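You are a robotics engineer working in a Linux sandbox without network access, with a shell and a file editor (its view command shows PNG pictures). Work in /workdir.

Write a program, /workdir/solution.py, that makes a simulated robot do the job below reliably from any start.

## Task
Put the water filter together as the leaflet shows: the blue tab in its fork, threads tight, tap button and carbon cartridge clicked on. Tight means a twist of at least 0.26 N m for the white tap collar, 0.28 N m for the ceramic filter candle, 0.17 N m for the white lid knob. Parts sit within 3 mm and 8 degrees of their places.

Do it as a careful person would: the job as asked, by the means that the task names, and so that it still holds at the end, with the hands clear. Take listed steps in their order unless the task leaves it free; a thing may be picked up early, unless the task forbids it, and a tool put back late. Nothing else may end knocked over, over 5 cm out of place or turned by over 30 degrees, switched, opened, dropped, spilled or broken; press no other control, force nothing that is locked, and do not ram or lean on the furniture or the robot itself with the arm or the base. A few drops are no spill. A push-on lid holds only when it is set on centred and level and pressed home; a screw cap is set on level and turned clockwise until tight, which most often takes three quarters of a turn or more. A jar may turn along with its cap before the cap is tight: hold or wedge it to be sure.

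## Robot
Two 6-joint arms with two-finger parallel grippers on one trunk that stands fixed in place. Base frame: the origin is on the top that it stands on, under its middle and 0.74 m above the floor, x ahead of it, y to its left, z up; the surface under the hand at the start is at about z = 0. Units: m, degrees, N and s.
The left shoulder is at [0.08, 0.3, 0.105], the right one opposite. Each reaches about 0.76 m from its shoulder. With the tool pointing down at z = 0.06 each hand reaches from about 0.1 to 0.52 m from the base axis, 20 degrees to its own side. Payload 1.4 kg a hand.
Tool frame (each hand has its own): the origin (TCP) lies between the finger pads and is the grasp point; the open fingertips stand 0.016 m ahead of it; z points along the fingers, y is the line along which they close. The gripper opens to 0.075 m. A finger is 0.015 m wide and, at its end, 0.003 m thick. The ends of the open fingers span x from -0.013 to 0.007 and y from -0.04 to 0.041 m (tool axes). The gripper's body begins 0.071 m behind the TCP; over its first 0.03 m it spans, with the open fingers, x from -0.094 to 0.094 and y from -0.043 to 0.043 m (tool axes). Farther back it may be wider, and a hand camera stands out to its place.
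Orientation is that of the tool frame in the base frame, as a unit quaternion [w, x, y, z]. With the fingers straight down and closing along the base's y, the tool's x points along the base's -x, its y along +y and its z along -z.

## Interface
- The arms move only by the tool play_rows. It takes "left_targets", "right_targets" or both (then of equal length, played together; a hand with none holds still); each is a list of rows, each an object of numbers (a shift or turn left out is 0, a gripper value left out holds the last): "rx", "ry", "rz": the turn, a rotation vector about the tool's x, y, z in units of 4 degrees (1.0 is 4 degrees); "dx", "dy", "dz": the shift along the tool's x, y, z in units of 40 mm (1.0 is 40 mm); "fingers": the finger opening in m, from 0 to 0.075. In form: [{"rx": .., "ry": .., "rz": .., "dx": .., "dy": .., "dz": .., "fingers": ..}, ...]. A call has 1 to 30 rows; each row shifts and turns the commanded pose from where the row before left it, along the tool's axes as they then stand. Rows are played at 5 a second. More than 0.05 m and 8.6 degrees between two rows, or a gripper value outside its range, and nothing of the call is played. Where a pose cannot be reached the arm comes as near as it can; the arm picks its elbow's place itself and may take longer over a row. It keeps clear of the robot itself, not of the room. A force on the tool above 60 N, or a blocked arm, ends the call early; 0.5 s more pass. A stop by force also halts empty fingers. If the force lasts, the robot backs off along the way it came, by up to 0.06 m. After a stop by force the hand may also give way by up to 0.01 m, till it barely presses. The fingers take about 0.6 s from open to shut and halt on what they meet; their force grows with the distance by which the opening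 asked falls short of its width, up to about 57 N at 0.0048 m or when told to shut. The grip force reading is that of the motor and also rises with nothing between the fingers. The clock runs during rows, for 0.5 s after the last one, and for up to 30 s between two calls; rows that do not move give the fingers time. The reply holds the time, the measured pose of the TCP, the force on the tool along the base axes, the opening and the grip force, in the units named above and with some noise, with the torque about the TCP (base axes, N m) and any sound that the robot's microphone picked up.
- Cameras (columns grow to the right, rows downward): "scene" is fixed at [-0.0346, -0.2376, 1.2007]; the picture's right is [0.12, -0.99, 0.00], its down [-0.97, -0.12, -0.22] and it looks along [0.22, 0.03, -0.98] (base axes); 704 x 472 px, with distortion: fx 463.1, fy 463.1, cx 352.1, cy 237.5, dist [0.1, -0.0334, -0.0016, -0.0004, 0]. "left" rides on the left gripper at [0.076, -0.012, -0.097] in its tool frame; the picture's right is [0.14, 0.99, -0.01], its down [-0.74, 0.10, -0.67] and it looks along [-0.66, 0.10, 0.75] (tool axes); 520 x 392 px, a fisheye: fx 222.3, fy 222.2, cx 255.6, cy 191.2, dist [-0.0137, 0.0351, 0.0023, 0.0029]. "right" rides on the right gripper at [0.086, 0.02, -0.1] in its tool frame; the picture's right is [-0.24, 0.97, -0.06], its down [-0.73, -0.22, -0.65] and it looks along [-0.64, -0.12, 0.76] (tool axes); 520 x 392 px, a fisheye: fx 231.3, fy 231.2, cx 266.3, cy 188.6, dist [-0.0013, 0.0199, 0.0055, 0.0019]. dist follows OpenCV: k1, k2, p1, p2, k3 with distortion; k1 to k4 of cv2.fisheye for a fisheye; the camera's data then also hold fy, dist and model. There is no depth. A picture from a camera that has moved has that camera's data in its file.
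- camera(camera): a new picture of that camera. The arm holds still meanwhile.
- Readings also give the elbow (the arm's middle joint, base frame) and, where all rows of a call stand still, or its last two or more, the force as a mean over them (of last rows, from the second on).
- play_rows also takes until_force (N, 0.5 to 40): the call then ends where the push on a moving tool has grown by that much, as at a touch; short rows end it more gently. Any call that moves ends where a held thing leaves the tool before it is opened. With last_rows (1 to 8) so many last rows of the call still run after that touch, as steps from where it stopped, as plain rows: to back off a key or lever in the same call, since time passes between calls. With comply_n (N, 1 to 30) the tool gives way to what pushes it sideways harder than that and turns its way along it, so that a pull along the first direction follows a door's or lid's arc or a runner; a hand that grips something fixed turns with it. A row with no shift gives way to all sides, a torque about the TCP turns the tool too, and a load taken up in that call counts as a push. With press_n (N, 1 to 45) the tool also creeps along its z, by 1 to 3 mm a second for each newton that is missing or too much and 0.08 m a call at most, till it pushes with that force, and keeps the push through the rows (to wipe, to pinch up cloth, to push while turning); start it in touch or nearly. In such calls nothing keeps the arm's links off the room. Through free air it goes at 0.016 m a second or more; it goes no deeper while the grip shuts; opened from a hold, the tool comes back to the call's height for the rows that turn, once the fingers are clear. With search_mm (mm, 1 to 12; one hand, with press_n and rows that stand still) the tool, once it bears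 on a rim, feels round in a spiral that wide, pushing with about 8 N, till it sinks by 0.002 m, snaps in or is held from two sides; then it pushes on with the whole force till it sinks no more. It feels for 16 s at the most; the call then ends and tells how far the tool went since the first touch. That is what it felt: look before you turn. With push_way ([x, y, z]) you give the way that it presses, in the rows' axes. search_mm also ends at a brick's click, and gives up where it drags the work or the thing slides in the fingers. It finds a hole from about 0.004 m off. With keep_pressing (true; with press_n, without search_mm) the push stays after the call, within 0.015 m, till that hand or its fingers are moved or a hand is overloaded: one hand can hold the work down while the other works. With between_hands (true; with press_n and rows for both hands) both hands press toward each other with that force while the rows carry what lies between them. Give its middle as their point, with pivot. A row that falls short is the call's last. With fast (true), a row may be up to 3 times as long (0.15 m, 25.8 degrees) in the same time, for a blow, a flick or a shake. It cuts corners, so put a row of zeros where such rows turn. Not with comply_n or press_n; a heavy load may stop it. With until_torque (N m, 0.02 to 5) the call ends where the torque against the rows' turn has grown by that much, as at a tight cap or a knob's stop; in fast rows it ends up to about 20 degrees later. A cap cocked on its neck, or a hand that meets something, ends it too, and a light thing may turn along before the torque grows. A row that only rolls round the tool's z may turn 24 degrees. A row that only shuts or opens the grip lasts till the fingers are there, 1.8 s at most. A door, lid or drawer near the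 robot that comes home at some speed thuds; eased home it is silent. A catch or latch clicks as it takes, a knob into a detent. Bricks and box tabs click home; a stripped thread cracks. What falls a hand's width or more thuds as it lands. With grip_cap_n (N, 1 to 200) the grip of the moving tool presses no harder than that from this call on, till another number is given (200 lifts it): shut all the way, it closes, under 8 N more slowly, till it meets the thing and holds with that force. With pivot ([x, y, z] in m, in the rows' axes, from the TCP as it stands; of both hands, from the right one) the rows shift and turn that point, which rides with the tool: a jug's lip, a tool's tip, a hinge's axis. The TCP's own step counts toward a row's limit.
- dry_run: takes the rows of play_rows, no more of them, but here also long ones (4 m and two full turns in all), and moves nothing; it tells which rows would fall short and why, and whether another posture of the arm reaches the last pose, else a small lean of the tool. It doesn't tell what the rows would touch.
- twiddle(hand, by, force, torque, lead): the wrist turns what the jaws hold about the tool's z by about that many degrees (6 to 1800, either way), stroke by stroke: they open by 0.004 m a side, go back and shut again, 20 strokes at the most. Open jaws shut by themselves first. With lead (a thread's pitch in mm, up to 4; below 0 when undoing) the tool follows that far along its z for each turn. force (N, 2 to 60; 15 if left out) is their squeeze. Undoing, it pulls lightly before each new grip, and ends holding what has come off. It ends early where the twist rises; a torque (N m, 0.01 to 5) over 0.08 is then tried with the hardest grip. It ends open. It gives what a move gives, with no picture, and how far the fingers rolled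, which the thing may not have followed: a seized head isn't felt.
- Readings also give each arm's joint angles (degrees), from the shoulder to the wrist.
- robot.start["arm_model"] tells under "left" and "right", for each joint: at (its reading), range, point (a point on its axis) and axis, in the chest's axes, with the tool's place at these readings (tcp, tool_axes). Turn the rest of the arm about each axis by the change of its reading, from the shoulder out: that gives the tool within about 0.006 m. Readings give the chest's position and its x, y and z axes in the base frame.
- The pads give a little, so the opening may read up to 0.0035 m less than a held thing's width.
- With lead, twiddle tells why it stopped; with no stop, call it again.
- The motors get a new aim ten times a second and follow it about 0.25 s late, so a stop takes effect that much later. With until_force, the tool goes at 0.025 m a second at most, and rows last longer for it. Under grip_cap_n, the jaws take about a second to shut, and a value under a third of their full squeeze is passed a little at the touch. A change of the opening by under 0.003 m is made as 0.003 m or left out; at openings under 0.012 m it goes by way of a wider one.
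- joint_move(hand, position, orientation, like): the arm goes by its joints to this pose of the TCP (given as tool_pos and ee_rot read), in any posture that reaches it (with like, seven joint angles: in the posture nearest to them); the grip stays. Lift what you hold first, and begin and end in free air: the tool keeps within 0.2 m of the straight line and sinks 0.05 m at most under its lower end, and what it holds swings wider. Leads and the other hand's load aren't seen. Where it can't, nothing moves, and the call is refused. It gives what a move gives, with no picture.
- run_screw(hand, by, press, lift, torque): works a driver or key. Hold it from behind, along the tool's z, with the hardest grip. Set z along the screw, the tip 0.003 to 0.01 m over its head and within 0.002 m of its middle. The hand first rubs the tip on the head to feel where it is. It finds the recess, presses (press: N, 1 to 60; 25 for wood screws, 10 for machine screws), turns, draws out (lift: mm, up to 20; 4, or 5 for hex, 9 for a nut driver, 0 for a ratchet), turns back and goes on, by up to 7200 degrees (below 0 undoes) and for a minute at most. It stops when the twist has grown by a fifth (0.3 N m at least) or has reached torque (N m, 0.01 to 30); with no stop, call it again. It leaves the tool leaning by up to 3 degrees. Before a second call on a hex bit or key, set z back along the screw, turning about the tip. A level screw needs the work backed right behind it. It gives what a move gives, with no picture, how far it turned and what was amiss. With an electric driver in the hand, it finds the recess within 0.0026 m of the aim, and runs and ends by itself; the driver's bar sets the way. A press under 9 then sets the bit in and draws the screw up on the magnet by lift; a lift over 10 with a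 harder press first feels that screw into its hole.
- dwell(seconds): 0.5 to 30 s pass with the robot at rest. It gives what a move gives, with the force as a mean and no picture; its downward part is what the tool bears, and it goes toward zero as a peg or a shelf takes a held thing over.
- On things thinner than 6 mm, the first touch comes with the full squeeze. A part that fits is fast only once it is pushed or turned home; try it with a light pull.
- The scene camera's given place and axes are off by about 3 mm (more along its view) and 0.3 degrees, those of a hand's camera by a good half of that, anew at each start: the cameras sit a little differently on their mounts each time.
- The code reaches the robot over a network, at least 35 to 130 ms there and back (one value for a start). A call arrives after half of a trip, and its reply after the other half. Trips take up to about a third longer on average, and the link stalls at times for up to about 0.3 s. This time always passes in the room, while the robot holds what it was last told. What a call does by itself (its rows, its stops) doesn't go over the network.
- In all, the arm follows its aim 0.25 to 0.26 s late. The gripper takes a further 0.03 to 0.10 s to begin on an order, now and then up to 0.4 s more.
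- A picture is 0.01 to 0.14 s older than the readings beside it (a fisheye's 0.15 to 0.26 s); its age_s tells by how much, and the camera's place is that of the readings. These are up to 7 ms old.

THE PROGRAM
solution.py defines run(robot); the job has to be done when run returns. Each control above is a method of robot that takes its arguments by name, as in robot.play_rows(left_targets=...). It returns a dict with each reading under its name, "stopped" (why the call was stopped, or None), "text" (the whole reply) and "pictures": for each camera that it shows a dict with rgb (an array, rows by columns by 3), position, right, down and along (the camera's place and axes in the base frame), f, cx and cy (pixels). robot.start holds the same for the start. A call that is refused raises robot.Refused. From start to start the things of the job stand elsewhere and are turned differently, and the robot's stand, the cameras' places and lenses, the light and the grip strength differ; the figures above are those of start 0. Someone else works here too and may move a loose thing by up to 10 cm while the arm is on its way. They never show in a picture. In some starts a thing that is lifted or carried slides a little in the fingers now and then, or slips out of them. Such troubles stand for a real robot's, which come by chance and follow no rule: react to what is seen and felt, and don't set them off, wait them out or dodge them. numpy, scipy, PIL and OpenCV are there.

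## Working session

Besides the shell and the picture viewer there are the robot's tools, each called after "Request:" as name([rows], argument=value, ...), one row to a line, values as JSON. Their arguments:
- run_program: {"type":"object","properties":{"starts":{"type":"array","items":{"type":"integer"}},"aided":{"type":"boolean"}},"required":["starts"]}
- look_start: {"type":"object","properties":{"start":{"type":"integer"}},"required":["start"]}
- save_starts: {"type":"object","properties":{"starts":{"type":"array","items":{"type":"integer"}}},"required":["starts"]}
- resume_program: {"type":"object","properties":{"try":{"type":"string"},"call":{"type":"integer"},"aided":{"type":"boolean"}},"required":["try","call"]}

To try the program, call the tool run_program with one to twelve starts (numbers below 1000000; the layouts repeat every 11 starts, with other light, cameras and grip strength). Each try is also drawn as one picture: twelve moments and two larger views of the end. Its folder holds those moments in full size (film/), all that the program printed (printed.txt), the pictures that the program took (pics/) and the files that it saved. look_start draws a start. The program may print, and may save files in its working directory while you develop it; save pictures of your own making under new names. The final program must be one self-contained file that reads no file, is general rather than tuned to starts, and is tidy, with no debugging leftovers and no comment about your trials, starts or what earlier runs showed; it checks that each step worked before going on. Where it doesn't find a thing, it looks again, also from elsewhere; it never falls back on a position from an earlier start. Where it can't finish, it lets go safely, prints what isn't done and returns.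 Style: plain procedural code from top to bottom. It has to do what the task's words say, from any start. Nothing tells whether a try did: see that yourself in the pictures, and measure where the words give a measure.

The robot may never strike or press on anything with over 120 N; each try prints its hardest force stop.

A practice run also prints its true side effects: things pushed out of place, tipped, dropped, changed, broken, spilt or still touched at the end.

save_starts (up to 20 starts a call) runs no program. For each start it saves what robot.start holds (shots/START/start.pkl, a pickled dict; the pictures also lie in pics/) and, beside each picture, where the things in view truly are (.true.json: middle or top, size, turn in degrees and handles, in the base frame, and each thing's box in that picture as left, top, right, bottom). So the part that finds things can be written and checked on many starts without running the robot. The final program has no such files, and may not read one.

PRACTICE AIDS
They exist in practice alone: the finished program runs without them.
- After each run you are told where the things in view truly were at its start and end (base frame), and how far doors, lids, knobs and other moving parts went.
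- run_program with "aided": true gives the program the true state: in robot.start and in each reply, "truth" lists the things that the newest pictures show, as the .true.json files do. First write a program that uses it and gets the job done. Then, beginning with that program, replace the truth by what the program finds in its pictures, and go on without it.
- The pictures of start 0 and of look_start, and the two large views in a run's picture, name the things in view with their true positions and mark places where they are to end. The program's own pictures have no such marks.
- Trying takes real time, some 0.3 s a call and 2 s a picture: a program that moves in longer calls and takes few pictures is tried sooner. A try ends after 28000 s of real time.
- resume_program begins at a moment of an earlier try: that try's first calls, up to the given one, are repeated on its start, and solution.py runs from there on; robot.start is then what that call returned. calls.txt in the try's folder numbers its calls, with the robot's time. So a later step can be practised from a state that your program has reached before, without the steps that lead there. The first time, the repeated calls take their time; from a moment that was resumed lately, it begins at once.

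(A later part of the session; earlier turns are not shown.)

```bash
cd /workdir && cat src/g_look.py src/j_hands.py
```

```text
# ---------------------------------------------------------------- looking with a hand's camera

LEAST, GOOD = 0.3, 0.5  # the agreement of a thing's edges at which it counts as seen, and as well seen


def snap(arm):
    """A view from the hand's camera, placed where the filter expects it."""
    view = prepare(cell.robot.camera(camera=arm.name)["pictures"][arm.name])
    view.arm, view.joints = arm, joints_of(arm, view.pose @ inv(arm.bracket))
    forget(slice(arm.block.stop - 6, arm.block.stop), PLAY_DOUBT)
    view.pose = true_tool(arm, view.joints) @ arm.mount
    return view


def screen_for(view, thing):
    """What may hide the thing from the view: the hands, their loads and the other things."""
    arm, tool = view.arm, view.pose @ inv(view.arm.mount)
    screen = placed(gripper_shape(arm.opening), tool) + arm_shape(other(arm))
    if arm.load and arm.load is not thing:
        screen += placed(arm.load.shape, tool @ arm.load.hold)
    return sum((placed(it.shape, it.pose) for it in standing() if it is not thing and norm((it.pose - tool)[:3, 3]) < 400), screen)


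def watch(thing, doubt):
    """Makes a loose thing the one in view, its place known only to within doubt."""
    cell.watched = thing
    forget(THING, [doubt, doubt, doubt * (1.0 if lies(thing.pose) else 0.6)])


def corrected(thing, change):
    """The thing's pose after this change of the filter's state."""
    x, y, turn = change[BASE] if thing is cell.base else change[THING] * (thing is cell.watched)
    place = thing.pose[:3, 3]
    return (shift(*place + (x, y, change[TABLE])) @ spin("z", turn) @ shift(*-place) @ thing.pose
            @ grow(1 + change[SIZE] / 100))


def coloured(view, kind, pose, screen):
    """Whether the seal shows red at this pose, or a washer black; their edges alone are easily mistaken."""
    if kind not in ("seal", "washer"):
        return True
    points = apply(pose, circle(12.8, 4.6, 24))
    seen = ~hidden(screen, points, view.pose[:3, 3])
    red, green, blue = sample(view.rgb, to_pixels(view, apply(inv(view.pose), points))[None])[0].T
    return (seen & (red > 1.4 * np.maximum(green, blue) if kind == "seal" else green < 0.4)).sum() > 0.7 * seen.sum()


def best_fit(view, thing, pose, spreads):
    """Fits the thing with wider and wider spreads, till one fits well. Gives the fit and its spread's number."""
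    screen, best, most = screen_for(view, thing) + placed(thing.cover, pose), (None, None), 0.0
    for number, spread in enumerate(spreads):
        found = fit(view, thing.face, pose, spread, screen)
        merit = found.score - 0.007 * found.values @ found.values - 0.07 * number
        if found.score > LEAST + 0.05 * number and merit > max(most, LEAST - 0.1):
            best, most = ((found, number), merit) if coloured(view, thing.kind, found.pose, screen) else (best, most)
        if most > GOOD - 0.04:
            break
    return best


def locate(view, thing):
    """Fits a thing that rests on the table, and lets the filter learn from it. Gives the fit, or None."""
    forget(LOOKS, np.array([20, 30, 30]) / thing.face[0]["high"][0])
    arm, before = view.arm, cell.errors.copy()

    def seen(camera, where):
        return grow(1 / size_of(where)) @ inv(camera) @ where

    def expected(errors):
        size, *leans = errors[LOOKS]
        where = corrected(thing, errors - before) @ nudge([0, 0, 0, *leans, 0]) @ grow(1 + size / 100)
        return seen(true_tool(arm, view.joints, errors) @ arm.mount, where)

    back, place = inv(expected(before)), BASE if thing is cell.base else THING
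    slopes = slopes_of(lambda errors: offset_of(back @ expected(errors)), before)
    slacks = [np.array([1, 1, 0.5]) * slack for slack in ((0, 4, 14) if thing is cell.base else (0, 14))]
    spreads = [np.linalg.cholesky(slopes @ cell.doubt @ slopes.T + slopes[:, place] * slack ** 2 @ slopes[:, place].T)
               for slack in slacks]
    found, number = best_fit(view, thing, thing.pose, spreads)
    if not found:
        return None
    loosen(place, slacks[number])
    gain = cell.doubt @ slopes.T @ inv(spreads[number].T)
    measured = offset_of(back @ seen(view.pose, found.pose))
    for _ in range(3):
        missing = measured - offset_of(back @ expected(cell.errors))
        cell.errors = cell.errors + gain @ np.linalg.solve(spreads[number], missing)
    cell.doubt = cell.doubt - gain @ (np.eye(6) - found.doubt) @ gain.T
    view.pose = true_tool(arm, view.joints) @ arm.mount
    change = cell.errors - before
    growth = grow(1 + change[SIZE] / 100)
    cell.size *= growth[0, 0]
    for it in cell.things:
        it.pose, it.hold, it.grasped = corrected(it, change), it.hold @ growth, it.grasped @ growth
    return found


def see_base(arm):
    """Takes a picture and finds the filter in it. Gives the view."""
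    view = snap(arm)
    if not locate(view, cell.base):
        raise Lost("the filter's base is not where it was seen")
    return view


def check_hold(view):
    """Fits the hand's load and notes how it sits in the fingers; it may have slid since it was grasped."""
    arm, thing = view.arm, view.arm.load
    tool = view.pose @ inv(arm.mount)
    axes, grip = thing.grasped[:3, :3].T / size_of(thing.grasped), apply(inv(thing.grasped), (0, 0, 6))
    ray = grip - apply(inv(thing.grasped), arm.mount[:3, 3])
    seeming = np.r_[ray * 0.25 / thing.face[0]["high"][0], 0, 0, 0]
    spreads = []
    for slide in (1.0, 3.5):
        turns = axes * (1.0, 2.5 * slide, 1.0)
        spreads.append(np.c_[np.block([[axes * (1.2 * slide, 0.6, 1.2 * slide), np.cross(grip, np.radians(turns.T)).T],
                                       [np.zeros((3, 3)), turns]]), seeming])
    spec = PARTS[thing.kind]
    squash = np.diag([1, np.clip(arm.opening / (spec.width * cell.size - 0.5), 0.5, 1) ** spec.flat, 1, 1])  # rubber gives
    found, number = best_fit(view, thing, tool @ squash @ thing.grasped, spreads)
    if found:
        thing.hold = thing.grasped @ nudge(spreads[number][:, :6] @ found.values[:6])
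        thing.grasped = thing.hold if number else thing.grasped
    return found


def new_thing(kind, pose):
    """shape: all its bodies; face: those that it is recognised by; cover: those that only hide the face;
    hold: its pose in the tool's axes while held."""
    cell.count += 1
    return SimpleNamespace(number=cell.count, kind=kind, shape=SHAPES[kind], face=SHAPES[kind], cover=[], pose=pose,
                           hold=np.eye(4), grasped=np.eye(4), stopovers=0, fast=False)


def calibrate(arm):
    """Looks at the base from several sides, so that the filter knows the arm's errors there."""
    park(other(arm))
    for swing, tilt, back, side in ((0, 35, 50, 0), (30, 20, 70, 50), (-35, 45, 40, -50), (0, 50, 130, 0), (0, 25, 20, 0)):
        middle = cell.base.pose[:3, 3]
        heading = bearing(middle - arm.foot[:3, 3]) + swing * arm.side
        back += max(norm(middle - arm.foot[:3, 3]) - 520, 0)
        point = apply(shift(*middle) @ spin("z", heading), (-back, side * arm.side, 185))
        goals = np.array([tool_at(point, heading, tilt + more) for more in (0, 10, 20, 30)])
        good = merits(arm, goals, (0,), arm.opening, obstacles()) > 12
        if good.any():
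            travel(arm, goals[good][0])
            see_base(arm)
    arm.calibrated = True


# ---------------------------------------------------------------- picking up and setting down

STIFFNESS = np.radians([350, 350, 350, 15, 15, 12]) * 1000  # of the joints, in N mm a degree


def push_way(arm, way=-UP):
    """This direction of the room in the axes of the arm's rows."""
    here, there = links(arm, joints_for(arm, np.array([shift(*way * step) @ true_tool(arm) for step in (0, 10)])))[3]
    step = (inv(here) @ there)[:3, 3]
    return (step / norm(step)).tolist()


def press(arm, force, rows):
    """Goes down till the hand pushes with this light force. Gives how far it sank."""
    before = true_tool(arm)[2, 3]
    play(arm, [row()] * rows, press_n=force, push_way=push_way(arm))
    return before - true_tool(arm)[2, 3]


def strain(arm, joints, point, force):
    """By how much the soft joints give at these readings, when the hand pushes on the point with this force."""
    held = apply(inv(true_tool(arm, joints)), point)
    return np.degrees(force @ slopes_of(lambda q: apply(true_tool(arm, q), held), joints)) / STIFFNESS


def bear(arm, point, force, turns, way=-UP, **options):
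    """Pushes squarely on the point while the hand swings round it through these turns; the push stays on.
    The joints are sent on by as much as they give. Tells whether a torque ended the swing."""
    joints = joints_for(arm, shift(*point) @ spin("z", np.array(turns, float)) @ shift(*-point) @ true_tool(arm))
    strained = np.clip([q + strain(arm, q, point, force * way / norm(way)) for q in joints], LOW, HIGH)
    stopped = play(arm, rows_through(arm, strained), press_n=force - 2.5, push_way=push_way(arm, way), **options)
    arm.strain = 0.0 if stopped else strained[-1] - joints[-1]
    return stopped


def lower(arm, goal, force=4):
    """Lets the hand down gently to the goal's height, or till it rests. Gives how far above the goal it ends."""
    for _ in range(6):
        left = true_tool(arm)[2, 3] - goal[2, 3]
        rows = int(np.clip(left / 2 + 3, 4, 30))
        sunk = press(arm, force, rows)
        if left - sunk < 0.5 or sunk < 0.2 * rows:
            break
    return true_tool(arm)[2, 3] - goal[2, 3]


def grip(arm, kind, askew=False):
    set_fingers(arm, 0, 4, grip_cap_n=PARTS[kind].squeeze)
    if not (-19 if PARTS[kind].flat else -7) < arm.opening - PARTS[kind].width * cell.size < (22 if askew else 4):
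        raise Trouble(f"the fingers missed the {kind}")


def go_above(thing, plan):
    """Takes the hand above its grasp, by eye. Tells whether the plan still holds there."""
    arm, planned = plan.arm, thing.pose

    def above(height):
        return shift(z=height) @ grasp_of(thing.kind, thing.pose, plan.pick, plan.tilt, plan.way)

    park(other(arm))
    travel(arm, above(HOVER), open_width(thing.kind, plan.way))
    watch(thing, 8)
    for count in range(4):
        view, cell.last_seen = snap(arm), place_of(thing.kind, thing.pose)
        found = locate(view, thing)
        rival = not count and thing.kind in LEANS and examine(view, thing, place_of(thing.kind, thing.pose), 5 if found else 15)
        if rival and rival.score > max(GOOD - 0.05, found.score + 0.08 if found else 0):  # it rests another way
            thing.pose = rival.pose
            return False
        if not found:
            cell.things.remove(thing)
            cell.mistaken.append(thing)
            raise Lost(f"the {thing.kind} is not where it was seen")
        off = offset_of(inv(planned) @ thing.pose)
        if norm(off[:3]) > (16 if plan.merit > 20 else 6) or norm(off[3:]) > 8:
            return False
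        if norm(true_tool(arm)[:2, 3] - above(0)[:2, 3]) < 4:
            break
        move(arm, above(HOVER * 0.8))
    return not barred(arm, above(0))


def take(thing, plan):
    """Goes down on the thing from above it, grips it and lifts it. For a flat thing, the fingers feel for the table."""
    arm, spec = plan.arm, PARTS[thing.kind]
    aim = grasp = grasp_of(thing.kind, thing.pose, plan.pick, plan.tilt, plan.way)
    if spec.flat:
        move(arm, shift(z=4) @ grasp, 8.0)
        aim = shift(z=lower(arm, shift(z=-6) @ grasp, 3) - 6) @ grasp
        if norm((true_tool(arm) - aim)[:3, 3]) > 1.2:
            hop(arm, aim)
    else:
        move(arm, grasp, 8.0)
        settle(arm, grasp, 0.8)
    off = offset_of(inv(true_tool(arm)) @ aim)
    thing.hold = nudge(off * (1, 0, 1, 0, 1, 0)) @ inv(grasp) @ thing.pose @ spin("z", plan.pick)
    thing.grasped = thing.hold = thing.hold @ spin("z", -plan.pick * (thing.kind == "deck"))
    grip(arm, thing.kind, plan.way % 180)
    arm.load = thing
    rise(arm, HOVER)
    if not holds(arm):
        raise Lost(f"the {thing.kind} did not come along")


def holds(arm):
    """Whether the hand still has its load. A thin wall is not felt between the fingers, so it has to show."""
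    spec = arm.load and PARTS[arm.load.kind]
    if spec and not (check_hold(snap(arm)) if spec.aside else arm.opening > 0.3 * spec.width):
        arm.load = None
    return bool(arm.load)


def let_go(arm, height=HOVER):
    set_fingers(arm, arm.opening + 13, 3)
    arm.load = None
    rise(arm, height)


def set_down(arm, pose, turn):
    """Sets the load down on the table at this pose, with the hand at this turn round it."""
    thing = arm.load
    for _ in range(2):
        goal = pose @ spin("z", turn * (thing.kind != "deck")) @ inv(thing.hold)
        travel(arm, shift(z=25) @ goal)
        before = thing.hold
        check_hold(snap(arm))
        if norm(offset_of(inv(before) @ thing.hold)) < 4:
            break
    lower(arm, shift(z=-5) @ goal)
    thing.pose, thing.stopovers = pose, thing.stopovers + 1
    let_go(arm)
    watch(thing, 12 if lies(pose) else 3)
    locate(snap(arm), thing)


def fetch(kind, goal):
    """Picks up a part of this kind so that it can be put at the goal, by way of a stopover if need be."""
    for _ in range(12):
        if not any(thing.kind == kind for thing in cell.things):
            raise Lost(f"no {kind} is to be seen")
        thing, plan, stopover = next_carry(kind, goal)
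        if stopover is None and not plan.arm.calibrated:
            calibrate(plan.arm)
        if go_above(thing, plan):
            take(thing, plan)
            if stopover is None:
                return plan
            set_down(plan.arm, stopover, plan.put)
    raise Trouble(f"the {kind} cannot be picked up")
```

```bash
cd /workdir && cat src/k_build.py
```

```text
# ---------------------------------------------------------------- building the filter

# the twist that is tight, the push while tightening, and the degrees after which the thread must have run out
TWISTS = {"collar": (0.26, 9, 1200), "candle": (0.28, 24, 1200), "knob": (0.17, 18, 1900)}
WIDE, CLICKING = ("deck", "tank", "lid"), ("button", "carbon")
CLICKS = (20, 28, 35, 42, 47.5)
PUSHES = {"button": (6, CLICKS), "carbon": (6, CLICKS), "seal": (22.6, (8, 11, 15, 20, 26)), "spindle": (0, (6,)),
          "washer": (18, (7, 12)), "sleeve": (40, (6, 9))}  # the opening of the fingers that push a part home, and the forces


def seated(arm, seat):
    """The tool's pose with its load in the seat."""
    return cell.base.pose @ seat @ inv(arm.load.hold)


def off_seat(arm, seat):
    """Looks how the load stands off the seat: a shift and a turn in the seat's axes."""
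    if not check_hold(see_base(arm)):
        raise Trouble(f"the {arm.load.kind} does not show in the fingers")
    return offset_of(inv(cell.base.pose @ seat) @ true_tool(arm) @ arm.load.hold)


def align(arm, seat, height):
    """Brings the load to this height above the seat, by eye. A small part in a leaning hand slides ahead
    when it lands, so it is brought in a little short."""
    bottom = (true_tool(arm) @ arm.load.hold)[:3, 3]
    giving = true_tool(arm, arm.joints - strain(arm, arm.joints, bottom, -5 * UP)) @ arm.load.hold
    slide = (inv(cell.base.pose @ seat)[:3, :3] @ (giving[:3, 3] - bottom))[:2]
    seat = seat @ shift(*-0.3 * slide * max(1 - 6 / norm(slide), 0) * (arm.load.kind in TWISTS))
    for count, gain in enumerate((1, 1, 0.6, 0.5)):
        off = off_seat(arm, seat)
        if count and norm(off[:2]) < 0.7 and norm(off[3:]) < 1 and (arm.load.kind != "deck" or abs(off[5]) < 0.3):
            break
        hop(arm, shift(z=height + 3 * (count == 0)) @ seated(arm, seat @ shift(*off[:2] * (1 - gain))))


def goes_in(offs):
    """For offsets from a seat (x, y, turn): the chances that the part's rim, and that the deck's tab, go in."""
    return expit(5 - 4.5 * norm(offs[..., :2])), expit(5 - 4.5 * np.abs(offs[..., 1] + 1.7 * offs[..., 2]))


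def felt_side(arm, seat, free_force, free_torque):
    """Toward which side a wide load is off, by where it bears on the rim: a vector in the seat's axes."""
    lever = (true_tool(arm) - true_tool(arm) @ arm.load.hold)[:3, 3]
    force = arm.force - free_force
    bears = np.cross(UP, 1000 * (arm.torque - free_torque) + np.cross(lever, force)) / max(force[2], 2)
    side = (inv(cell.base.pose @ seat)[:3, :3] @ bears)[:2] / max(norm(bears), 60)
    return side * (-1 if arm.load.kind == "tank" else 1)


def peck(arm, seat):
    """Sets the load down again and again, each time where it is likeliest to go in, till it does."""
    kind, spec = arm.load.kind, PARTS[arm.load.kind]
    counts = np.array([1, 1, kind == "deck"])
    rng = np.random.default_rng(len(arm.shunned))
    errors = rng.standard_t(4, (2000, 3)) * (1.0, 1.0, 0.5) * counts  # that the eye may make
    belief = np.ones(len(errors))
    for _ in range(16):
        before, free = arm.joints, (arm.force, arm.torque)
        if lower(arm, seated(arm, seat)) < 0.75 * spec.caught * cell.size:
            return
        side, off = felt_side(arm, seat, *free) * (kind in WIDE), off_seat(arm, seat)
        if off[2] < spec.caught:
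            return
        place, rests = cell.base.pose @ seat, off[[0, 1, 5]] * counts
        landed = offset_of(inv(place) @ true_tool(arm, before) @ arm.load.hold)[[0, 1, 5]] * counts
        offs = np.linspace(landed, rests, 7)[1:, None] + errors
        rim, tab = goes_in(offs)
        belief *= 1.15 - (rim * tab ** counts[2]).max(0)
        belief *= np.exp(2 * ((1 - rim[-1]) * (offs[-1, :, :2] @ side) / norm(offs[-1, :, :2]) + counts[2] * rim[-1] * side[0]))
        aims = -rng.choice(errors, 300, p=belief / belief.sum())
        rim, tab = goes_in(aims[:, None] + errors)
        x, y, turn = aims[((rim * tab ** counts[2]) @ belief).argmax()] - (0.7 * landed + 0.3 * rests)
        hop(arm, place @ shift(x, y, 7) @ spin("z", turn) @ inv(place) @ true_tool(arm))
    arm.shunned.append((arm.joints, 20, 10))
    raise Trouble(f"the {kind} does not go into its place")


def put_in(arm, seat):
    """Lowers the load into its place, as far as it goes with a light push."""
    spec = PARTS[arm.load.kind]
    height = (spec.rim - spec.seat) * cell.size + 4
    travel(arm, shift(z=height + 9) @ seated(arm, seat))
    if arm.load.kind == "tank":  # it passes the candles with room to spare, and the deck shows only from lower down
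        settle(arm, shift(z=height + 9) @ seated(arm, seat), 2)
        height = 10
        if press(arm, 4, 30) < 65:
            raise Lost("the tank does not pass the candles")
    align(arm, seat, height)
    if arm.load.kind != "seal":
        return peck(arm, seat)
    lower(arm, seated(arm, seat), 2)  # it is squashed in the fingers, so it is laid on top of the neck and let spring back
    play(arm, [row(fingers=opening) for opening in np.arange(arm.opening, 31 * cell.size, 3.1)[1:] for _ in range(2)])


def fingertips(seat):
    """A function that gives the tool's pose with its fingertips at a height above the seat."""
    return lambda turn, tilt, height=0: (cell.base.pose @ seat @ spin("z", turn) @ shift(z=height) @ grow(1 / cell.size)
                                         @ spin("y", -tilt) @ DOWN @ shift(-5.5, 0, -16))


def start_seal(seat):
    """Works the seal onto the top of the tap's neck. The tap's body is as wide as the seal, so fingers that shut
    on it bring the seal to the middle. Then they press it level with the neck's top."""
    tips, wide = fingertips(seat), PARTS["seal"].width * cell.size + 8
    arm, tilt, turn, stroke = best_hand(tips, (8, 14, 20, 28), (-6, 15, 36), wide, True)
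    turns = turn - np.linspace(0, min(stroke, 100), 3)
    park(other(arm))
    travel(arm, tips(turn, tilt, 36), wide)
    see_base(arm)
    for turn in turns:
        move(arm, tips(turn, tilt, -6) @ shift(3), 8)
        play(arm, [row(fingers=0)] * 3 + [row(fingers=wide)] * 2, grip_cap_n=5)
    for turn in turns[::-2]:
        rise(arm, tips(turn, tilt, 34)[2, 3] - true_tool(arm)[2, 3])
        move(arm, tips(turn, tilt, 34))
        set_fingers(arm, 19 * cell.size, 3, grip_cap_n=200)
        see_base(arm)
        hop(arm, tips(turn, tilt, 28))
        lower(arm, tips(turn, tilt, 16), 4)
    rise(arm, 20)
    return arm


def push_home(kind, seat):
    """Pushes the part down with the fingertips, harder and harder; one that clicks on, till it clicks. Gives the arm."""
    opening, forces = PUSHES[kind]
    tips, start = fingertips(seat @ shift(z=SHAPES[kind][0]["high"][2])), PARTS[kind].caught + 4
    arm, tilt, turn, _ = best_hand(tips, (8, 14, 20, 28, 36, 44), (0, start + 12), opening + 3, False)
    park(other(arm))
    travel(arm, tips(turn, tilt, start + 12))
    see_base(arm)
    set_fingers(arm, opening * cell.size, 3, grip_cap_n=200)
    settle(arm, tips(turn, tilt, start), 0.4)
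    inward = -apply(cell.base.pose, seat[:3, 3] * (1, 1, 0)) + cell.base.pose[:3, 3]
    if lower(arm, tips(turn, tilt), 5) > 8 and kind == "seal":  # a fingertip rests on the neck
        play(arm, [row(fingers=arm.opening + 3.1)] * 12, press_n=4, push_way=push_way(arm))
        lower(arm, tips(turn, tilt), 5)
    for force in forces:
        bear(arm, apply(true_tool(arm), (5.5, 0, 16)), force, [0] * 5, inward / 650 - UP)
        if clicked() or kind not in CLICKING and true_tool(arm)[2, 3] < tips(turn, tilt, 1)[2, 3]:
            break
    rise(arm, HOVER)
    set_fingers(arm, 45, 2)
    return arm


def clicked():
    return "snap" in cell.heard or "click" in cell.heard


def twist(arm, kind, seat, degrees, firmly=False):
    """Turns the part in the fingers clockwise, by this much at most. Tells whether it is tight now.
    For the last bit, or all the way if firmly, the hand bears down hard, so that nothing turns along."""
    tight, hard_push, _ = TWISTS[kind]
    start, push = true_tool(arm), hard_push if firmly else 7
    centre = np.r_[apply(cell.base.pose, seat[:3, 3])[:2], apply(start, (0, 0, 8))[2]]
    bear(arm, centre, push, [0])
    if not bear(arm, centre, push, np.linspace(0, -degrees, int(degrees / 7.5) + 2)[1:], until_torque=0.55 * tight):
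        return False
    for count in range(20):
        felt = (arm.torque + np.cross(true_tool(arm)[:3, 3] - centre, arm.force) / 1000)[2]
        wanting = 1.4 * tight + 0.05 - felt
        if count and wanting < 0:
            return True
        if -offset_of(true_tool(arm) @ inv(start))[5] > degrees - 4 or count > 3 and felt < 0.6 * tight:
            break
        bear(arm, centre, hard_push, [-np.clip(1 + 10 * wanting, 1.5, 3.5) * (count > 0)] * 3)
    return False


def wall_grasp(arm, around):
    """The arm's best pinch on the base's wall, well clear of the shape around: its turn, tilt and way; or None."""
    options = [(tilt, way) for tilt in PARTS["base's wall"].tilts for way in (0, 180)]
    tools = np.array([grasp_of("base's wall", cell.base.pose, TURNS, tilt, way) for tilt, way in options])
    merit = merits(arm, tools, (0, HOVER), 30, obstacles() + around)
    merit += 0.05 * norm(tools[..., :3, 3] - apply(cell.base.pose, (0, TAP_Y, 0)))
    i, j = np.unravel_index(merit.argmax(), merit.shape)
    return (TURNS[j], *options[i]) if merit.max() > 12 else None


def hold_base(arm, around):
    """The arm holds the base by its wall, so that it cannot swing round its tap."""
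    if not (pinch := wall_grasp(arm, around)):
        return park(arm)
    if not arm.calibrated:
        calibrate(arm)
    travel(arm, shift(z=HOVER) @ grasp_of("base's wall", cell.base.pose, *pinch), 30)
    see_base(arm)
    move(arm, shift(z=HOVER * 0.8) @ grasp_of("base's wall", cell.base.pose, *pinch))
    settle(arm, grasp_of("base's wall", cell.base.pose, *pinch), 1)
    grip(arm, "base's wall")


def screw(kind, seat):
    """Screws the part down, stroke by stroke, till it is tight. Gives the arm."""
    name = "candle's top" if kind == "candle" else kind
    width = PARTS[name].width * cell.size

    def grasp(turn, tilt, height=3):
        return grasp_of(name, cell.base.pose @ seat @ shift(z=height), turn, tilt)

    arm, tilt, turn, stroke = best_hand(grasp, PARTS[name].tilts, (0, 20), width + 14, True)
    if kind == "collar":
        postures = joints_for(arm, grasp(turn - np.linspace(0, stroke, 4), tilt, 15))
        hold_base(other(arm), sum((arm_shape(arm, joints) for joints in postures), []))
    else:
        park(other(arm))
    travel(arm, grasp(turn, tilt, 30), width + 14)
    before = cell.base.pose
    for done in np.arange(0, TWISTS[kind][2] + 900, stroke):
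        loosen(BASE, (1, 1, 1))
        see_base(arm)
        dragged = -offset_of(inv(before) @ cell.base.pose)[5]
        if dragged > 40:
            break
        rows = rows_through(arm, joints_for(arm, line(true_tool(arm), grasp(turn, tilt), 8.0)))
        play(arm, rows + [row(), row(fingers=width - 8)], grip_cap_n=200)
        if not width - 5 < arm.opening < width + 4:
            raise Trouble(f"the fingers missed the {kind}")
        if twist(arm, kind, seat, stroke, dragged > 8 or done > TWISTS[kind][2]):
            for hand in (arm, other(arm)) if kind == "collar" else (arm,):
                let_go(hand)
            return arm
        rows, arm.strain = easing(arm) + [row(fingers=width + 14)], 0.0
        back = offset_of(grasp(turn, tilt) @ inv(true_tool(arm)))[5]
        turns = np.linspace(turn - back, turn, int(abs(back) / 14) + 2)[1:]
        play(arm, rows + rows_through(arm, joints_for(arm, grasp(turns, tilt, 4)), pace=1.8), fast=True)
    rise(arm, HOVER)
    raise Trouble(f"the {kind} does not get tight")


def seat_check(arm, kind, seat):
    """How far the part sits off its seat, as a shift and a turn; None if it shows neither there nor stuck above it."""
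    loosen(BASE, (1.5, 1.5, 1))
    view, best, most = snap(arm), None, LEAST
    locate(view, cell.base)
    screen = screen_for(view, cell.base) + placed(cell.built, cell.base.pose)
    spread = np.array([1.0, 1.0, 3, 1.5, 1.5, 3 if kind == "deck" else 0.01] if kind in WIDE else [0.7, 0.7, 4, 3, 3, 0.01])
    for height in np.arange(0, PARTS[kind].caught + 3, 9):
        found = fit(view, SHAPES[kind], cell.base.pose @ seat @ shift(z=height), spread * (2, 2, 1, 3, 3, 1) ** np.sign(height), screen)
        if found.score - 0.08 * (height > 0) > most and coloured(view, kind, found.pose, screen):
            best, most = offset_of(inv(cell.base.pose @ seat) @ found.pose), found.score - 0.08 * (height > 0)
    return best


def sits(off):
    return off is not None and abs(off[2]) < 2.4 and norm(off[3:5]) < 7


def inspect(kind, seat, arm=None):
    """Looks how the part sits: from where this arm is, and unless it sits well, from two other sides."""
    tips = fingertips(seat @ shift(z=SHAPES[kind][0]["high"][2] + PARTS[kind].caught + 14))
    show_on_filter(kind, seat)
    offs = [seat_check(arm, kind, seat)] if arm else []
    if not any(map(sits, offs)):
        with suppress(Trouble):
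            arm, tilt, turn, stroke = best_hand(tips, (20, 32, 44, 56, 68), (0,), 45, True)
            park(other(arm))
            for turn in (turn, turn - stroke):
                travel(arm, tips(turn, tilt), 45)
                offs.append(seat_check(arm, kind, seat))
    offs = [off for off in offs if off is not None]
    return np.median(offs, 0) if offs else None


def show_on_filter(kind=None, seat=None):
    """Gives the filter the shape of what is built, and of a part that rests on it still loose."""
    loose = placed(SHAPES[kind], seat @ shift(z=0 if cell.loose.fast else 3)) if kind else []
    cell.base.shape, cell.base.cover = cell.built + loose, loose * (kind in WIDE)
    cell.base.face = cell.built[cell.covered:] + loose * (kind in TWISTS)


def add_to_filter(kind, seat, off):
    """From now on the part belongs to the filter's shape. What comes on a wide part goes by where that part lies."""
    if kind in WIDE:
        play_in_seat = shift(*off[:2]) @ spin("z", off[5])
        cell.base.pose, cell.built = cell.base.pose @ play_in_seat, placed(cell.built, inv(play_in_seat))
    cell.covered = len(cell.built) if kind in ("deck", "lid") else cell.covered
    cell.built = cell.built + placed(SHAPES[kind], seat)
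    cell.fitted, cell.loose = cell.fitted + [kind], None
    show_on_filter()


def place(kind, seat):
    """Brings a part to its seat and lets go of it, after a first stroke if it is one to screw on. Gives the arm."""
    plan = fetch(kind, cell.base.pose @ seat)
    arm, cell.heard = plan.arm, ""
    loosen(BASE, (0.4, 0.4, 0.15))
    put_in(arm, seat @ spin("z", plan.put * (kind != "deck")))
    cell.things.remove(arm.load)
    cell.loose, arm.load = arm.load, None
    cell.loose.fast = twist(arm, kind, seat, plan.stroke) if kind in TWISTS else kind in CLICKING and clicked()
    show_on_filter(kind, seat)
    let_go(arm)
    return arm


def take_off(seat, off):
    """Takes a part that sits badly off the filter again."""
    thing = cell.loose
    thing.pose, thing.fast = cell.base.pose @ seat @ shift(*off[:3]), False
    show_on_filter()
    plan = planner(thing, thing.pose, cell.base.pose @ seat, True)(thing.pose)
    if plan and thing.kind not in TWISTS:
        park(other(plan.arm))
        travel(plan.arm, shift(z=HOVER) @ grasp_of(thing.kind, thing.pose, plan.pick, plan.tilt, plan.way), open_width(thing.kind))
        take(thing, plan)
        cell.things.append(thing)
        cell.loose = None


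def fasten(kind, seat, arm):
    """Screws or clicks the part on, or pushes it down if it sticks, and checks that it sits in its place."""
    thing, clicks = cell.loose, kind in CLICKING
    for count in range(3):
        if kind in TWISTS and not thing.fast:
            arm, thing.fast = screw(kind, seat), True
        elif kind in PUSHES and not thing.fast and (count or clicks or kind == "seal"):
            if kind == "seal":
                start_seal(seat)
            arm, thing.fast = push_home(kind, seat), clicks and clicked()
        off = inspect(kind, seat, arm)
        if thing.fast and (off is None or off[2] < 4) or sits(off) and (not clicks or count == 2):
            return add_to_filter(kind, seat, off)
        if off is None:
            raise Lost(f"the {kind} does not show in its place")
        if kind not in PUSHES:
            break
    take_off(seat, off)
    raise Trouble(f"the {kind} did not sit well")
```

```bash
cd /workdir && cat src/e_arm.py src/f_motion.py
```

```text
# ---------------------------------------------------------------- the arms and their errors
# The readings come from the motors, so the hands truly stand off them. A Kalman filter learns that
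# from every fit of a thing. Its state, cell.errors, holds a block for each arm and some for the things.

DOWN = np.diag([-1.0, 1.0, -1.0, 1.0])
WRIST = shift(-44, 0, -166.3)
LOW = np.array([-148.0, -88, 28, -88, 2, -118])  # the elbow is kept short of stretched
HIGH = np.array([173.0, 118, 175, 88, 178, 118])
PLAY_DOUBT = [0.6, 0.6, 0.6, 0.2, 0.2, 0.2]
ARM_DOUBT = ([1, 1.5, 1.5, 2.5, 2, 2]  # joint zeros
             + [0.5, 0.5, 0.7]  # sag of the three pitch joints
             + [12, 12, 8, 0.7, 1.5, 0.3]  # the arm's foot
             + [1.5, 1.5, 1.5, 0.4, 0.4, 0.4]  # the tool on the wrist
             + PLAY_DOUBT)  # play, anew in each picture
# x, y and turn of the loose thing in view and of the filter's base; how a thing's size and lean seem in one picture
THING, BASE, LOOKS = (slice(2 * len(ARM_DOUBT) + k, 2 * len(ARM_DOUBT) + k + 3) for k in (0, 3, 6))
TABLE, SIZE = LOOKS.stop, LOOKS.stop + 1  # the table's height, and all things' size in percent


def links(arm, joints):
    """The poses of the upper arm, the forearm, the wrist and the tool."""
    q = np.moveaxis(joints, -1, 0)
    upper = arm.foot @ spin("z", -arm.side * q[0]) @ shift(20, 0, 105) @ spin("y", q[1])
    fore = upper @ shift(z=264) @ spin("y", q[2] - 90)
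    wrist = fore @ shift(245, 0, 60) @ spin("y", q[3] - 90)
    hand = wrist @ shift(z=-74) @ spin("x", arm.side * (q[4] - 90)) @ spin("z", arm.side * q[5])
    return upper, fore, wrist, hand @ DOWN @ inv(WRIST)


def joints_of(arm, tool):
    """The joint angles that give this tool pose, or each of a stack; a stretched elbow where it is too far."""
    wrist = inv(arm.foot) @ tool @ WRIST @ DOWN
    heading = bearing(wrist[..., :3, 3])
    wrist = spin("z", -heading) @ wrist
    swing = np.degrees(np.arcsin(np.clip(-wrist[..., 1, 2], -1, 1)))
    pitch = np.arctan2(wrist[..., 0, 2], wrist[..., 2, 2])
    roll = bearing((spin("x", -swing) @ spin("y", -np.degrees(pitch)) @ wrist)[..., :3, 0])
    out, up = wrist[..., 0, 3] - 20 + 74 * np.sin(pitch), wrist[..., 2, 3] - 105 + 74 * np.cos(pitch)
    fore = np.hypot(245, 60)
    cosine = (out ** 2 + up ** 2 - 264 ** 2 - fore ** 2) / (2 * 264 * fore)
    bend = np.arccos(np.clip(cosine, -1, 1))
    shoulder = np.degrees(np.arctan2(out, up) - np.arctan2(fore * np.sin(bend), 264 + fore * np.cos(bend)))
    elbow = np.degrees(bend + np.arctan2(60, 245))
    return np.stack([-arm.side * heading, shoulder, elbow, np.degrees(pitch) + 180 - shoulder - elbow,
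                     90 + arm.side * swing, arm.side * roll], -1)


def joint_margin(joints):
    return np.minimum(joints - LOW, HIGH - joints).min(-1)


def joint_errors(errors, joints):
    sag = np.zeros(joints.shape)
    sag[..., 1:4] = errors[6:9] * np.sin(np.radians(np.cumsum(joints[..., 1:4], -1)))
    return errors[:6] + sag


def true_tool(arm, joints=None, errors=None):
    """Where the tool truly is at these joint readings (the present ones if none are given)."""
    joints = arm.joints if joints is None else joints
    errors = (cell.errors if errors is None else errors)[arm.block]
    tool = links(arm, joints + joint_errors(errors, joints))[3]
    return arm.foot @ nudge(errors[9:15]) @ inv(arm.foot) @ tool @ nudge(errors[15:21] + errors[21:27])


def joints_for(arm, tool):
    """The joint readings at which the tool truly has this pose."""
    errors = cell.errors[arm.block]
    joints = joints_of(arm, arm.foot @ inv(arm.foot @ nudge(errors[9:15])) @ tool
                       @ inv(nudge(errors[15:21] + errors[21:27])))
    return joints - joint_errors(errors, joints - joint_errors(errors, joints))


def forget(part, doubts):
    """Starts this part of the filter's state anew, at zero."""
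    cell.errors[part] = cell.doubt[part, :] = cell.doubt[:, part] = 0
    cell.doubt[part, part] = np.diag(np.square(doubts))


def loosen(part, doubts):
    cell.doubt[part, part] += np.diag(np.square(doubts))


def note(reply):
    """Takes over the readings of a reply."""
    cell.reply = reply
    cell.heard += str(reply.get("heard", ""))
    for arm in cell.arms:
        arm.read = shift(*np.array(reply[arm.name + "_tool_pos"]) * 1000)
        arm.read[:3, :3] = Rotation.from_quat(np.roll(reply[arm.name + "_ee_rot"], -1)).as_matrix()
        arm.joints = joints_of(arm, arm.read)
        arm.opening = reply[arm.name + "_opening"] * 1000
        arm.force = np.array(reply.get(arm.name + "_mean force", reply[arm.name + "_contact_force"]))
        arm.torque = np.array(reply[arm.name + "_wrist_torque"])


def set_up(robot):
    """The arms, their cameras' true places on the hands, and the filter."""
    count = len(ARM_DOUBT)
    cell.robot, cell.heard, cell.count, cell.built, cell.covered = robot, "", 0, SHAPES["base"], 0
    cell.things, cell.mistaken, cell.fitted = [], [], []
    cell.base = cell.watched = cell.size = cell.loose = None  # loose: a part that rests on the filter, not yet checked
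    cell.first_tone, cell.last_seen = None, np.zeros(3)
    cell.arms = [SimpleNamespace(name=name, side=side, foot=shift(60, 300 * side), load=None, calibrated=False,
                                 strain=0.0, shunned=[], block=slice(i * count, (i + 1) * count))
                 for i, (name, side) in enumerate((("left", 1), ("right", -1)))]
    cell.errors = np.zeros(SIZE + 1)
    cell.doubt = np.diag(np.square(ARM_DOUBT * 2 + [0] * 9 + [5, 2.0]))
    note(robot.start)
    for arm in cell.arms:
        view = prepare(robot.start["pictures"][arm.name])
        fingers = match(view, finger_edges(arm.opening), arm.read, np.eye(6, 3) * 1.5)
        arm.bracket = inv(arm.read) @ view.pose
        arm.mount = inv(fingers.pose) @ view.pose if fingers.score > 0.5 else arm.bracket
        slopes = slopes_of(lambda errors: true_tool(arm, errors=errors)[:3, 3], cell.errors)
        gain = cell.doubt @ slopes.T @ inv(slopes @ cell.doubt @ slopes.T + 4.0 ** 2 * np.eye(3))
        cell.doubt -= gain @ slopes @ cell.doubt


# ---------------------------------------------------------------- keeping clear and moving

ROW_UNITS = {"dx": 40, "dy": 40, "dz": 40, "rx": 4, "ry": 4, "rz": 4}
ROOM = 22.0  # more clearance than this counts no further
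UPPER_ARM, FOREARM = [box((-35, 35), (-40, 40), (-30, 300), 0)], [box((-35, 275), (-40, 40), (-30, 100), 0)]
WRIST_LINK = [box((-40, 35), (-35, 35), (-110, 0), 0)]
ARM_BALLS = [np.array([(x, 0, 60, 33) for x in (90, 130, 170, 210, 245)]), np.array([(0, 0, -40, 33)])]
STAND = [post(0, 0, 54, 50, -10), dict(box((-24, 24), (-24, 24), (0, 700)), clear=True)] + [
    dict(body, guarded=True) for y in (300, -300)
    for body in (post(64, y, 61, 112, -10), post(60, y, 46, 160), box((22, 102), (y - 106, y + 106), (-10, 57)))]


def arm_shape(arm, joints=None):
    joints = arm.joints if joints is None else joints
    parts = [placed(shape, pose) for shape, pose in zip((UPPER_ARM, FOREARM, WRIST_LINK), links(arm, joints))]
    camera = box(*(arm.mount[:3, 3, None] + ((-65, 25), (-18, 18), (-25, 12))), 0)
    load = placed(arm.load.shape, arm.load.hold) if arm.load else []
    return sum(parts, placed(gripper_shape(arm.opening) + [camera] + load, true_tool(arm, joints)))


def other(arm):
    return cell.arms[arm.side > 0]


def standing():
    return [thing for thing in cell.things if not any(thing is arm.load for arm in cell.arms)]


def obstacles(without=None):
    """Everything on the table as one shape."""
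    return sum((placed(thing.shape, thing.pose) for thing in standing() if thing is not without), STAND + cell.clutter)


def clearance(arm, joints, opening, around, carried=None):
    """For each set of joint angles, how near the arm and the points it carries come to the shape around."""
    tools = true_tool(arm, joints)
    groups = [(tools, gripper_balls(opening, arm.mount[:3, 3])), *zip(links(arm, joints)[1:3], ARM_BALLS)]
    if carried is not None:
        groups.append((tools, np.c_[carried, np.zeros(len(carried))]))
    points = np.concatenate([apply(poses, balls[:, :3]) for poses, balls in groups], 1)
    radii = np.concatenate([balls[:, 3] for _, balls in groups])
    over_table = points[..., 2] - cell.errors[TABLE] + 10 * (radii == 0)
    return np.minimum((np.minimum(distances(around, points), over_table) - radii).min(1), ROOM)


def skin(shape):
    """Points that outline a shape for keeping it clear of others."""
    spacing = max(8.0, shape[0]["high"][0] / 4)
    points = np.concatenate([outline(shape, np.array(eye), spacing / 1e4)[0] for eye in ((1e4, 0, 0), (0, 1e4, 0))])
    return points[np.unique(np.round(points / spacing * 1.5), axis=0, return_index=True)[1]]


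def row(offset=(0.0,), fingers=None):
    """The row for this shift and turn; with fingers, also for that opening."""
    values = {key: float(value / unit) for key, unit, value in zip(ROW_UNITS, ROW_UNITS.values(), offset)}
    return values if fingers is None else dict(values, fingers=float(np.clip(fingers, 0, 75)) / 1000)


def play(arm, rows, **options):
    """Plays the rows. Tells whether a force or torque ended them early."""
    arm.strain = 0.0
    for first in range(0, len(rows), 30):
        try:
            note(cell.robot.play_rows(**{arm.name + "_targets": rows[first:first + 30]}, **options))
        except cell.robot.Refused as refusal:
            raise Trouble(f"a move was refused ({refusal})")
        cell.last_seen = true_tool(arm)[:3, 3] * (1, 1, 0.5) if arm.load else cell.last_seen
        if arm.load and "left the tool" in str(cell.reply["stopped"]):
            kind, arm.load = arm.load.kind, None
            raise Lost(f"the {kind} slipped out of the fingers")
        if cell.reply["stopped"]:
            return True
    return False


def rows_through(arm, joints, brisk=False, pace=1.0):
    """Rows from the tool's reading through the poses of these joint readings; brisk ones skip some."""
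    if joint_margin(joints).min() < -1:
        raise Trouble(f"the {arm.name} arm does not reach there")

    def length(a, b):
        step = offset_of(inv(a) @ b)
        return max(norm(step[:3]) / 47, norm(step[3:]) / 8.3) / pace

    poses, here, rows = links(arm, joints)[3], links(arm, arm.joints + arm.strain)[3], []
    for i, pose in enumerate(poses):
        if brisk and i + 1 < len(poses) and length(here, poses[i + 1]) < 1:
            continue
        step, count = offset_of(inv(here) @ pose), int(length(here, pose)) + 1
        for k in range(count):
            rows.append(row(offset_of(inv(nudge(step * k / count)) @ nudge(step * (k + 1) / count))))
        here = pose
    return rows


def line(start, goal, stride):
    """Poses on the straight way to goal, at most stride apart."""
    step = offset_of(inv(start) @ goal)
    count = int(max(norm(step[:3]) / stride, norm(step[3:]) / min(stride / 2, 6))) + 1
    return np.array([start @ nudge(step * k / count) for k in range(1, count + 1)])


def move(arm, goal, stride=15.0, rest=1, **options):
    """Moves the tool straight to goal, then rests for so many rows."""
    rows = rows_through(arm, joints_for(arm, line(true_tool(arm), goal, stride)))
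    return play(arm, rows + [row()] * rest, **options)


def settle(arm, goal, within=0.5):
    """Moves to goal and corrects what the soft joints fell short by."""
    for _ in range(3):
        error = offset_of(inv(true_tool(arm)) @ goal)
        if norm(error[:3]) < within and norm(error[3:]) < 1:
            return
        move(arm, goal)


def rise(arm, height):
    """Straight up by this height, or as far as the arm gets. A hand that has pressed needs a second go."""
    goal = shift(z=height) @ true_tool(arm)
    for _ in range(2):
        joints = joints_for(arm, line(true_tool(arm), goal, 15.0))
        joints = joints[np.cumprod(joint_margin(joints) > 0.5) > 0]
        if len(joints) and goal[2, 3] - true_tool(arm)[2, 3] > min(5, height / 2):
            play(arm, rows_through(arm, joints))


def hop(arm, goal):
    """Goes to a near goal from above. All joints come in the same way each time, so their friction and play repeat."""
    up, over, down = joints_for(arm, np.array([shift(z=9) @ true_tool(arm), shift(z=9) @ goal, goal]))
    swung = np.clip([up, over + (0.8, 0, 0, 0, 2, 1.5), over, down], LOW, HIGH)
    play(arm, rows_through(arm, swung[[0, 1, 1, 2, 3, 3]]))


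def easing(arm):
    """Rows that end a push."""
    return rows_through(arm, np.array([arm.joints] * 3)) if np.any(arm.strain) else []


def set_fingers(arm, opening, rows=4, **options):
    play(arm, easing(arm) + [row(fingers=opening)] * rows, **options)


def way_to(arm, goal, opening):
    """Joint readings along a free way to the goal's, by way of up to two points above its ends.
    The way comes in two halves; the second is for fingers with this opening."""
    around = obstacles() + arm_shape(other(arm))
    carried = apply(arm.load.hold, skin(arm.load.shape)) if arm.load else None
    ends = np.array([arm.joints, goal])
    openings, end_points = (arm.opening, opening), true_tool(arm, ends)[:, :3, 3]
    end_gaps = np.concatenate([clearance(arm, ends[[k]], openings[k], around, carried) for k in (0, 1)])

    def leg(a, b, stride=4):
        return np.linspace(a, b, int(np.abs(b - a) @ (1, 1, 0.7, 0.5, 0.4, 0.3) / stride) + 2)[1:]

    def spare(a, b):
        joints = leg(a, b)
        away = norm(true_tool(arm, joints)[:, None, :3, 3] - end_points)
        wanted, half = np.minimum((end_gaps - 2 + 0.15 * away).min(1), ROOM - 2), away.argmin(1)
        return min((clearance(arm, joints[half == k], openings[k], around, carried) - wanted[half == k]).min() for k in set(half))

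    rng, near = np.random.default_rng(0), [[end] for end in ends]
    tried = {}
    for scatter in (0, 0.4, 0.7, 1.0, 1.3, 1.3):
        for end, points in zip(ends, near):
            raised = end + scatter * rng.normal((0, -22, -8, 0, 0, 0), (8, 14, 18, 18, 8, 20), (6, 6))
            points += [q for q in np.clip(raised, LOW + 3, HIGH - 3) if scatter and spare(end, q) > 0]
        pairs = [(i, j) for i in range(len(near[0])) for j in range(len(near[1])) if (i, j) not in tried]
        pairs.sort(key=lambda p: norm(np.diff([ends[0], near[0][p[0]], near[1][p[1]], ends[1]], axis=0)).sum())
        for i, j in pairs[:14]:
            tried[i, j] = spare(near[0][i], near[1][j])
            if tried[i, j] > 0:
                corners = [ends[0], near[0][i], near[1][j], ends[1]]
                way = np.concatenate([leg(a, b, 1) for a, b in zip(corners, corners[1:])])
                return np.split(way, [max(norm(true_tool(arm, way)[:, None, :3, 3] - end_points).argmin(1).argmax(), 1)])
    raise Trouble(f"no free way for the {arm.name} arm")


def travel(arm, goal, opening=None):
    """Takes the tool through free air to the goal pose; an empty hand takes on this opening half way."""
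    joints = joints_for(arm, goal)
    if joint_margin(joints) < 0:
        raise Trouble(f"the {arm.name} arm does not reach there")
    halves = way_to(arm, joints, arm.opening if opening is None else opening)
    rows = rows_through(arm, np.concatenate(halves), brisk=True)
    if opening is not None:
        rows.insert(len(rows_through(arm, halves[0], brisk=True)) - 1, row(fingers=opening))
    stopped = play(arm, rows + [row()] * 2)
    if stopped or norm(true_tool(arm)[:3, 3] - goal[:3, 3]) > 20:
        raise Trouble(f"the {arm.name} arm was stopped on its way")


def barred(arm, goal):
    """Asks the robot whether its own body bars the straight way to the goal, and bears that in mind."""
    joints = joints_for(arm, line(true_tool(arm), goal, 15.0))
    answer = cell.robot.dry_run(**{arm.name + "_targets": rows_through(arm, joints)})["text"]
    short = max(map(float, re.findall(r"short by ([0-9.]+) m", answer)), default=0.0) > 0.0
    arm.shunned += [(joints[-1], 7, np.inf)] * short
    return short


def tool_at(point, heading, tilt):
    """The tool pose at a point, with level jaws; the fingers lean from straight down toward the heading."""
    return shift(*point) @ spin("z", heading) @ spin("y", -tilt) @ DOWN


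def park(arm):
    """Takes the arm high and to its own side."""
    goal = arm.foot @ spin("z", 55 * arm.side) @ tool_at((290, 0, 260), 0, 40)
    if norm(true_tool(arm)[:3, 3] - goal[:3, 3]) > 30:
        travel(arm, goal)
```

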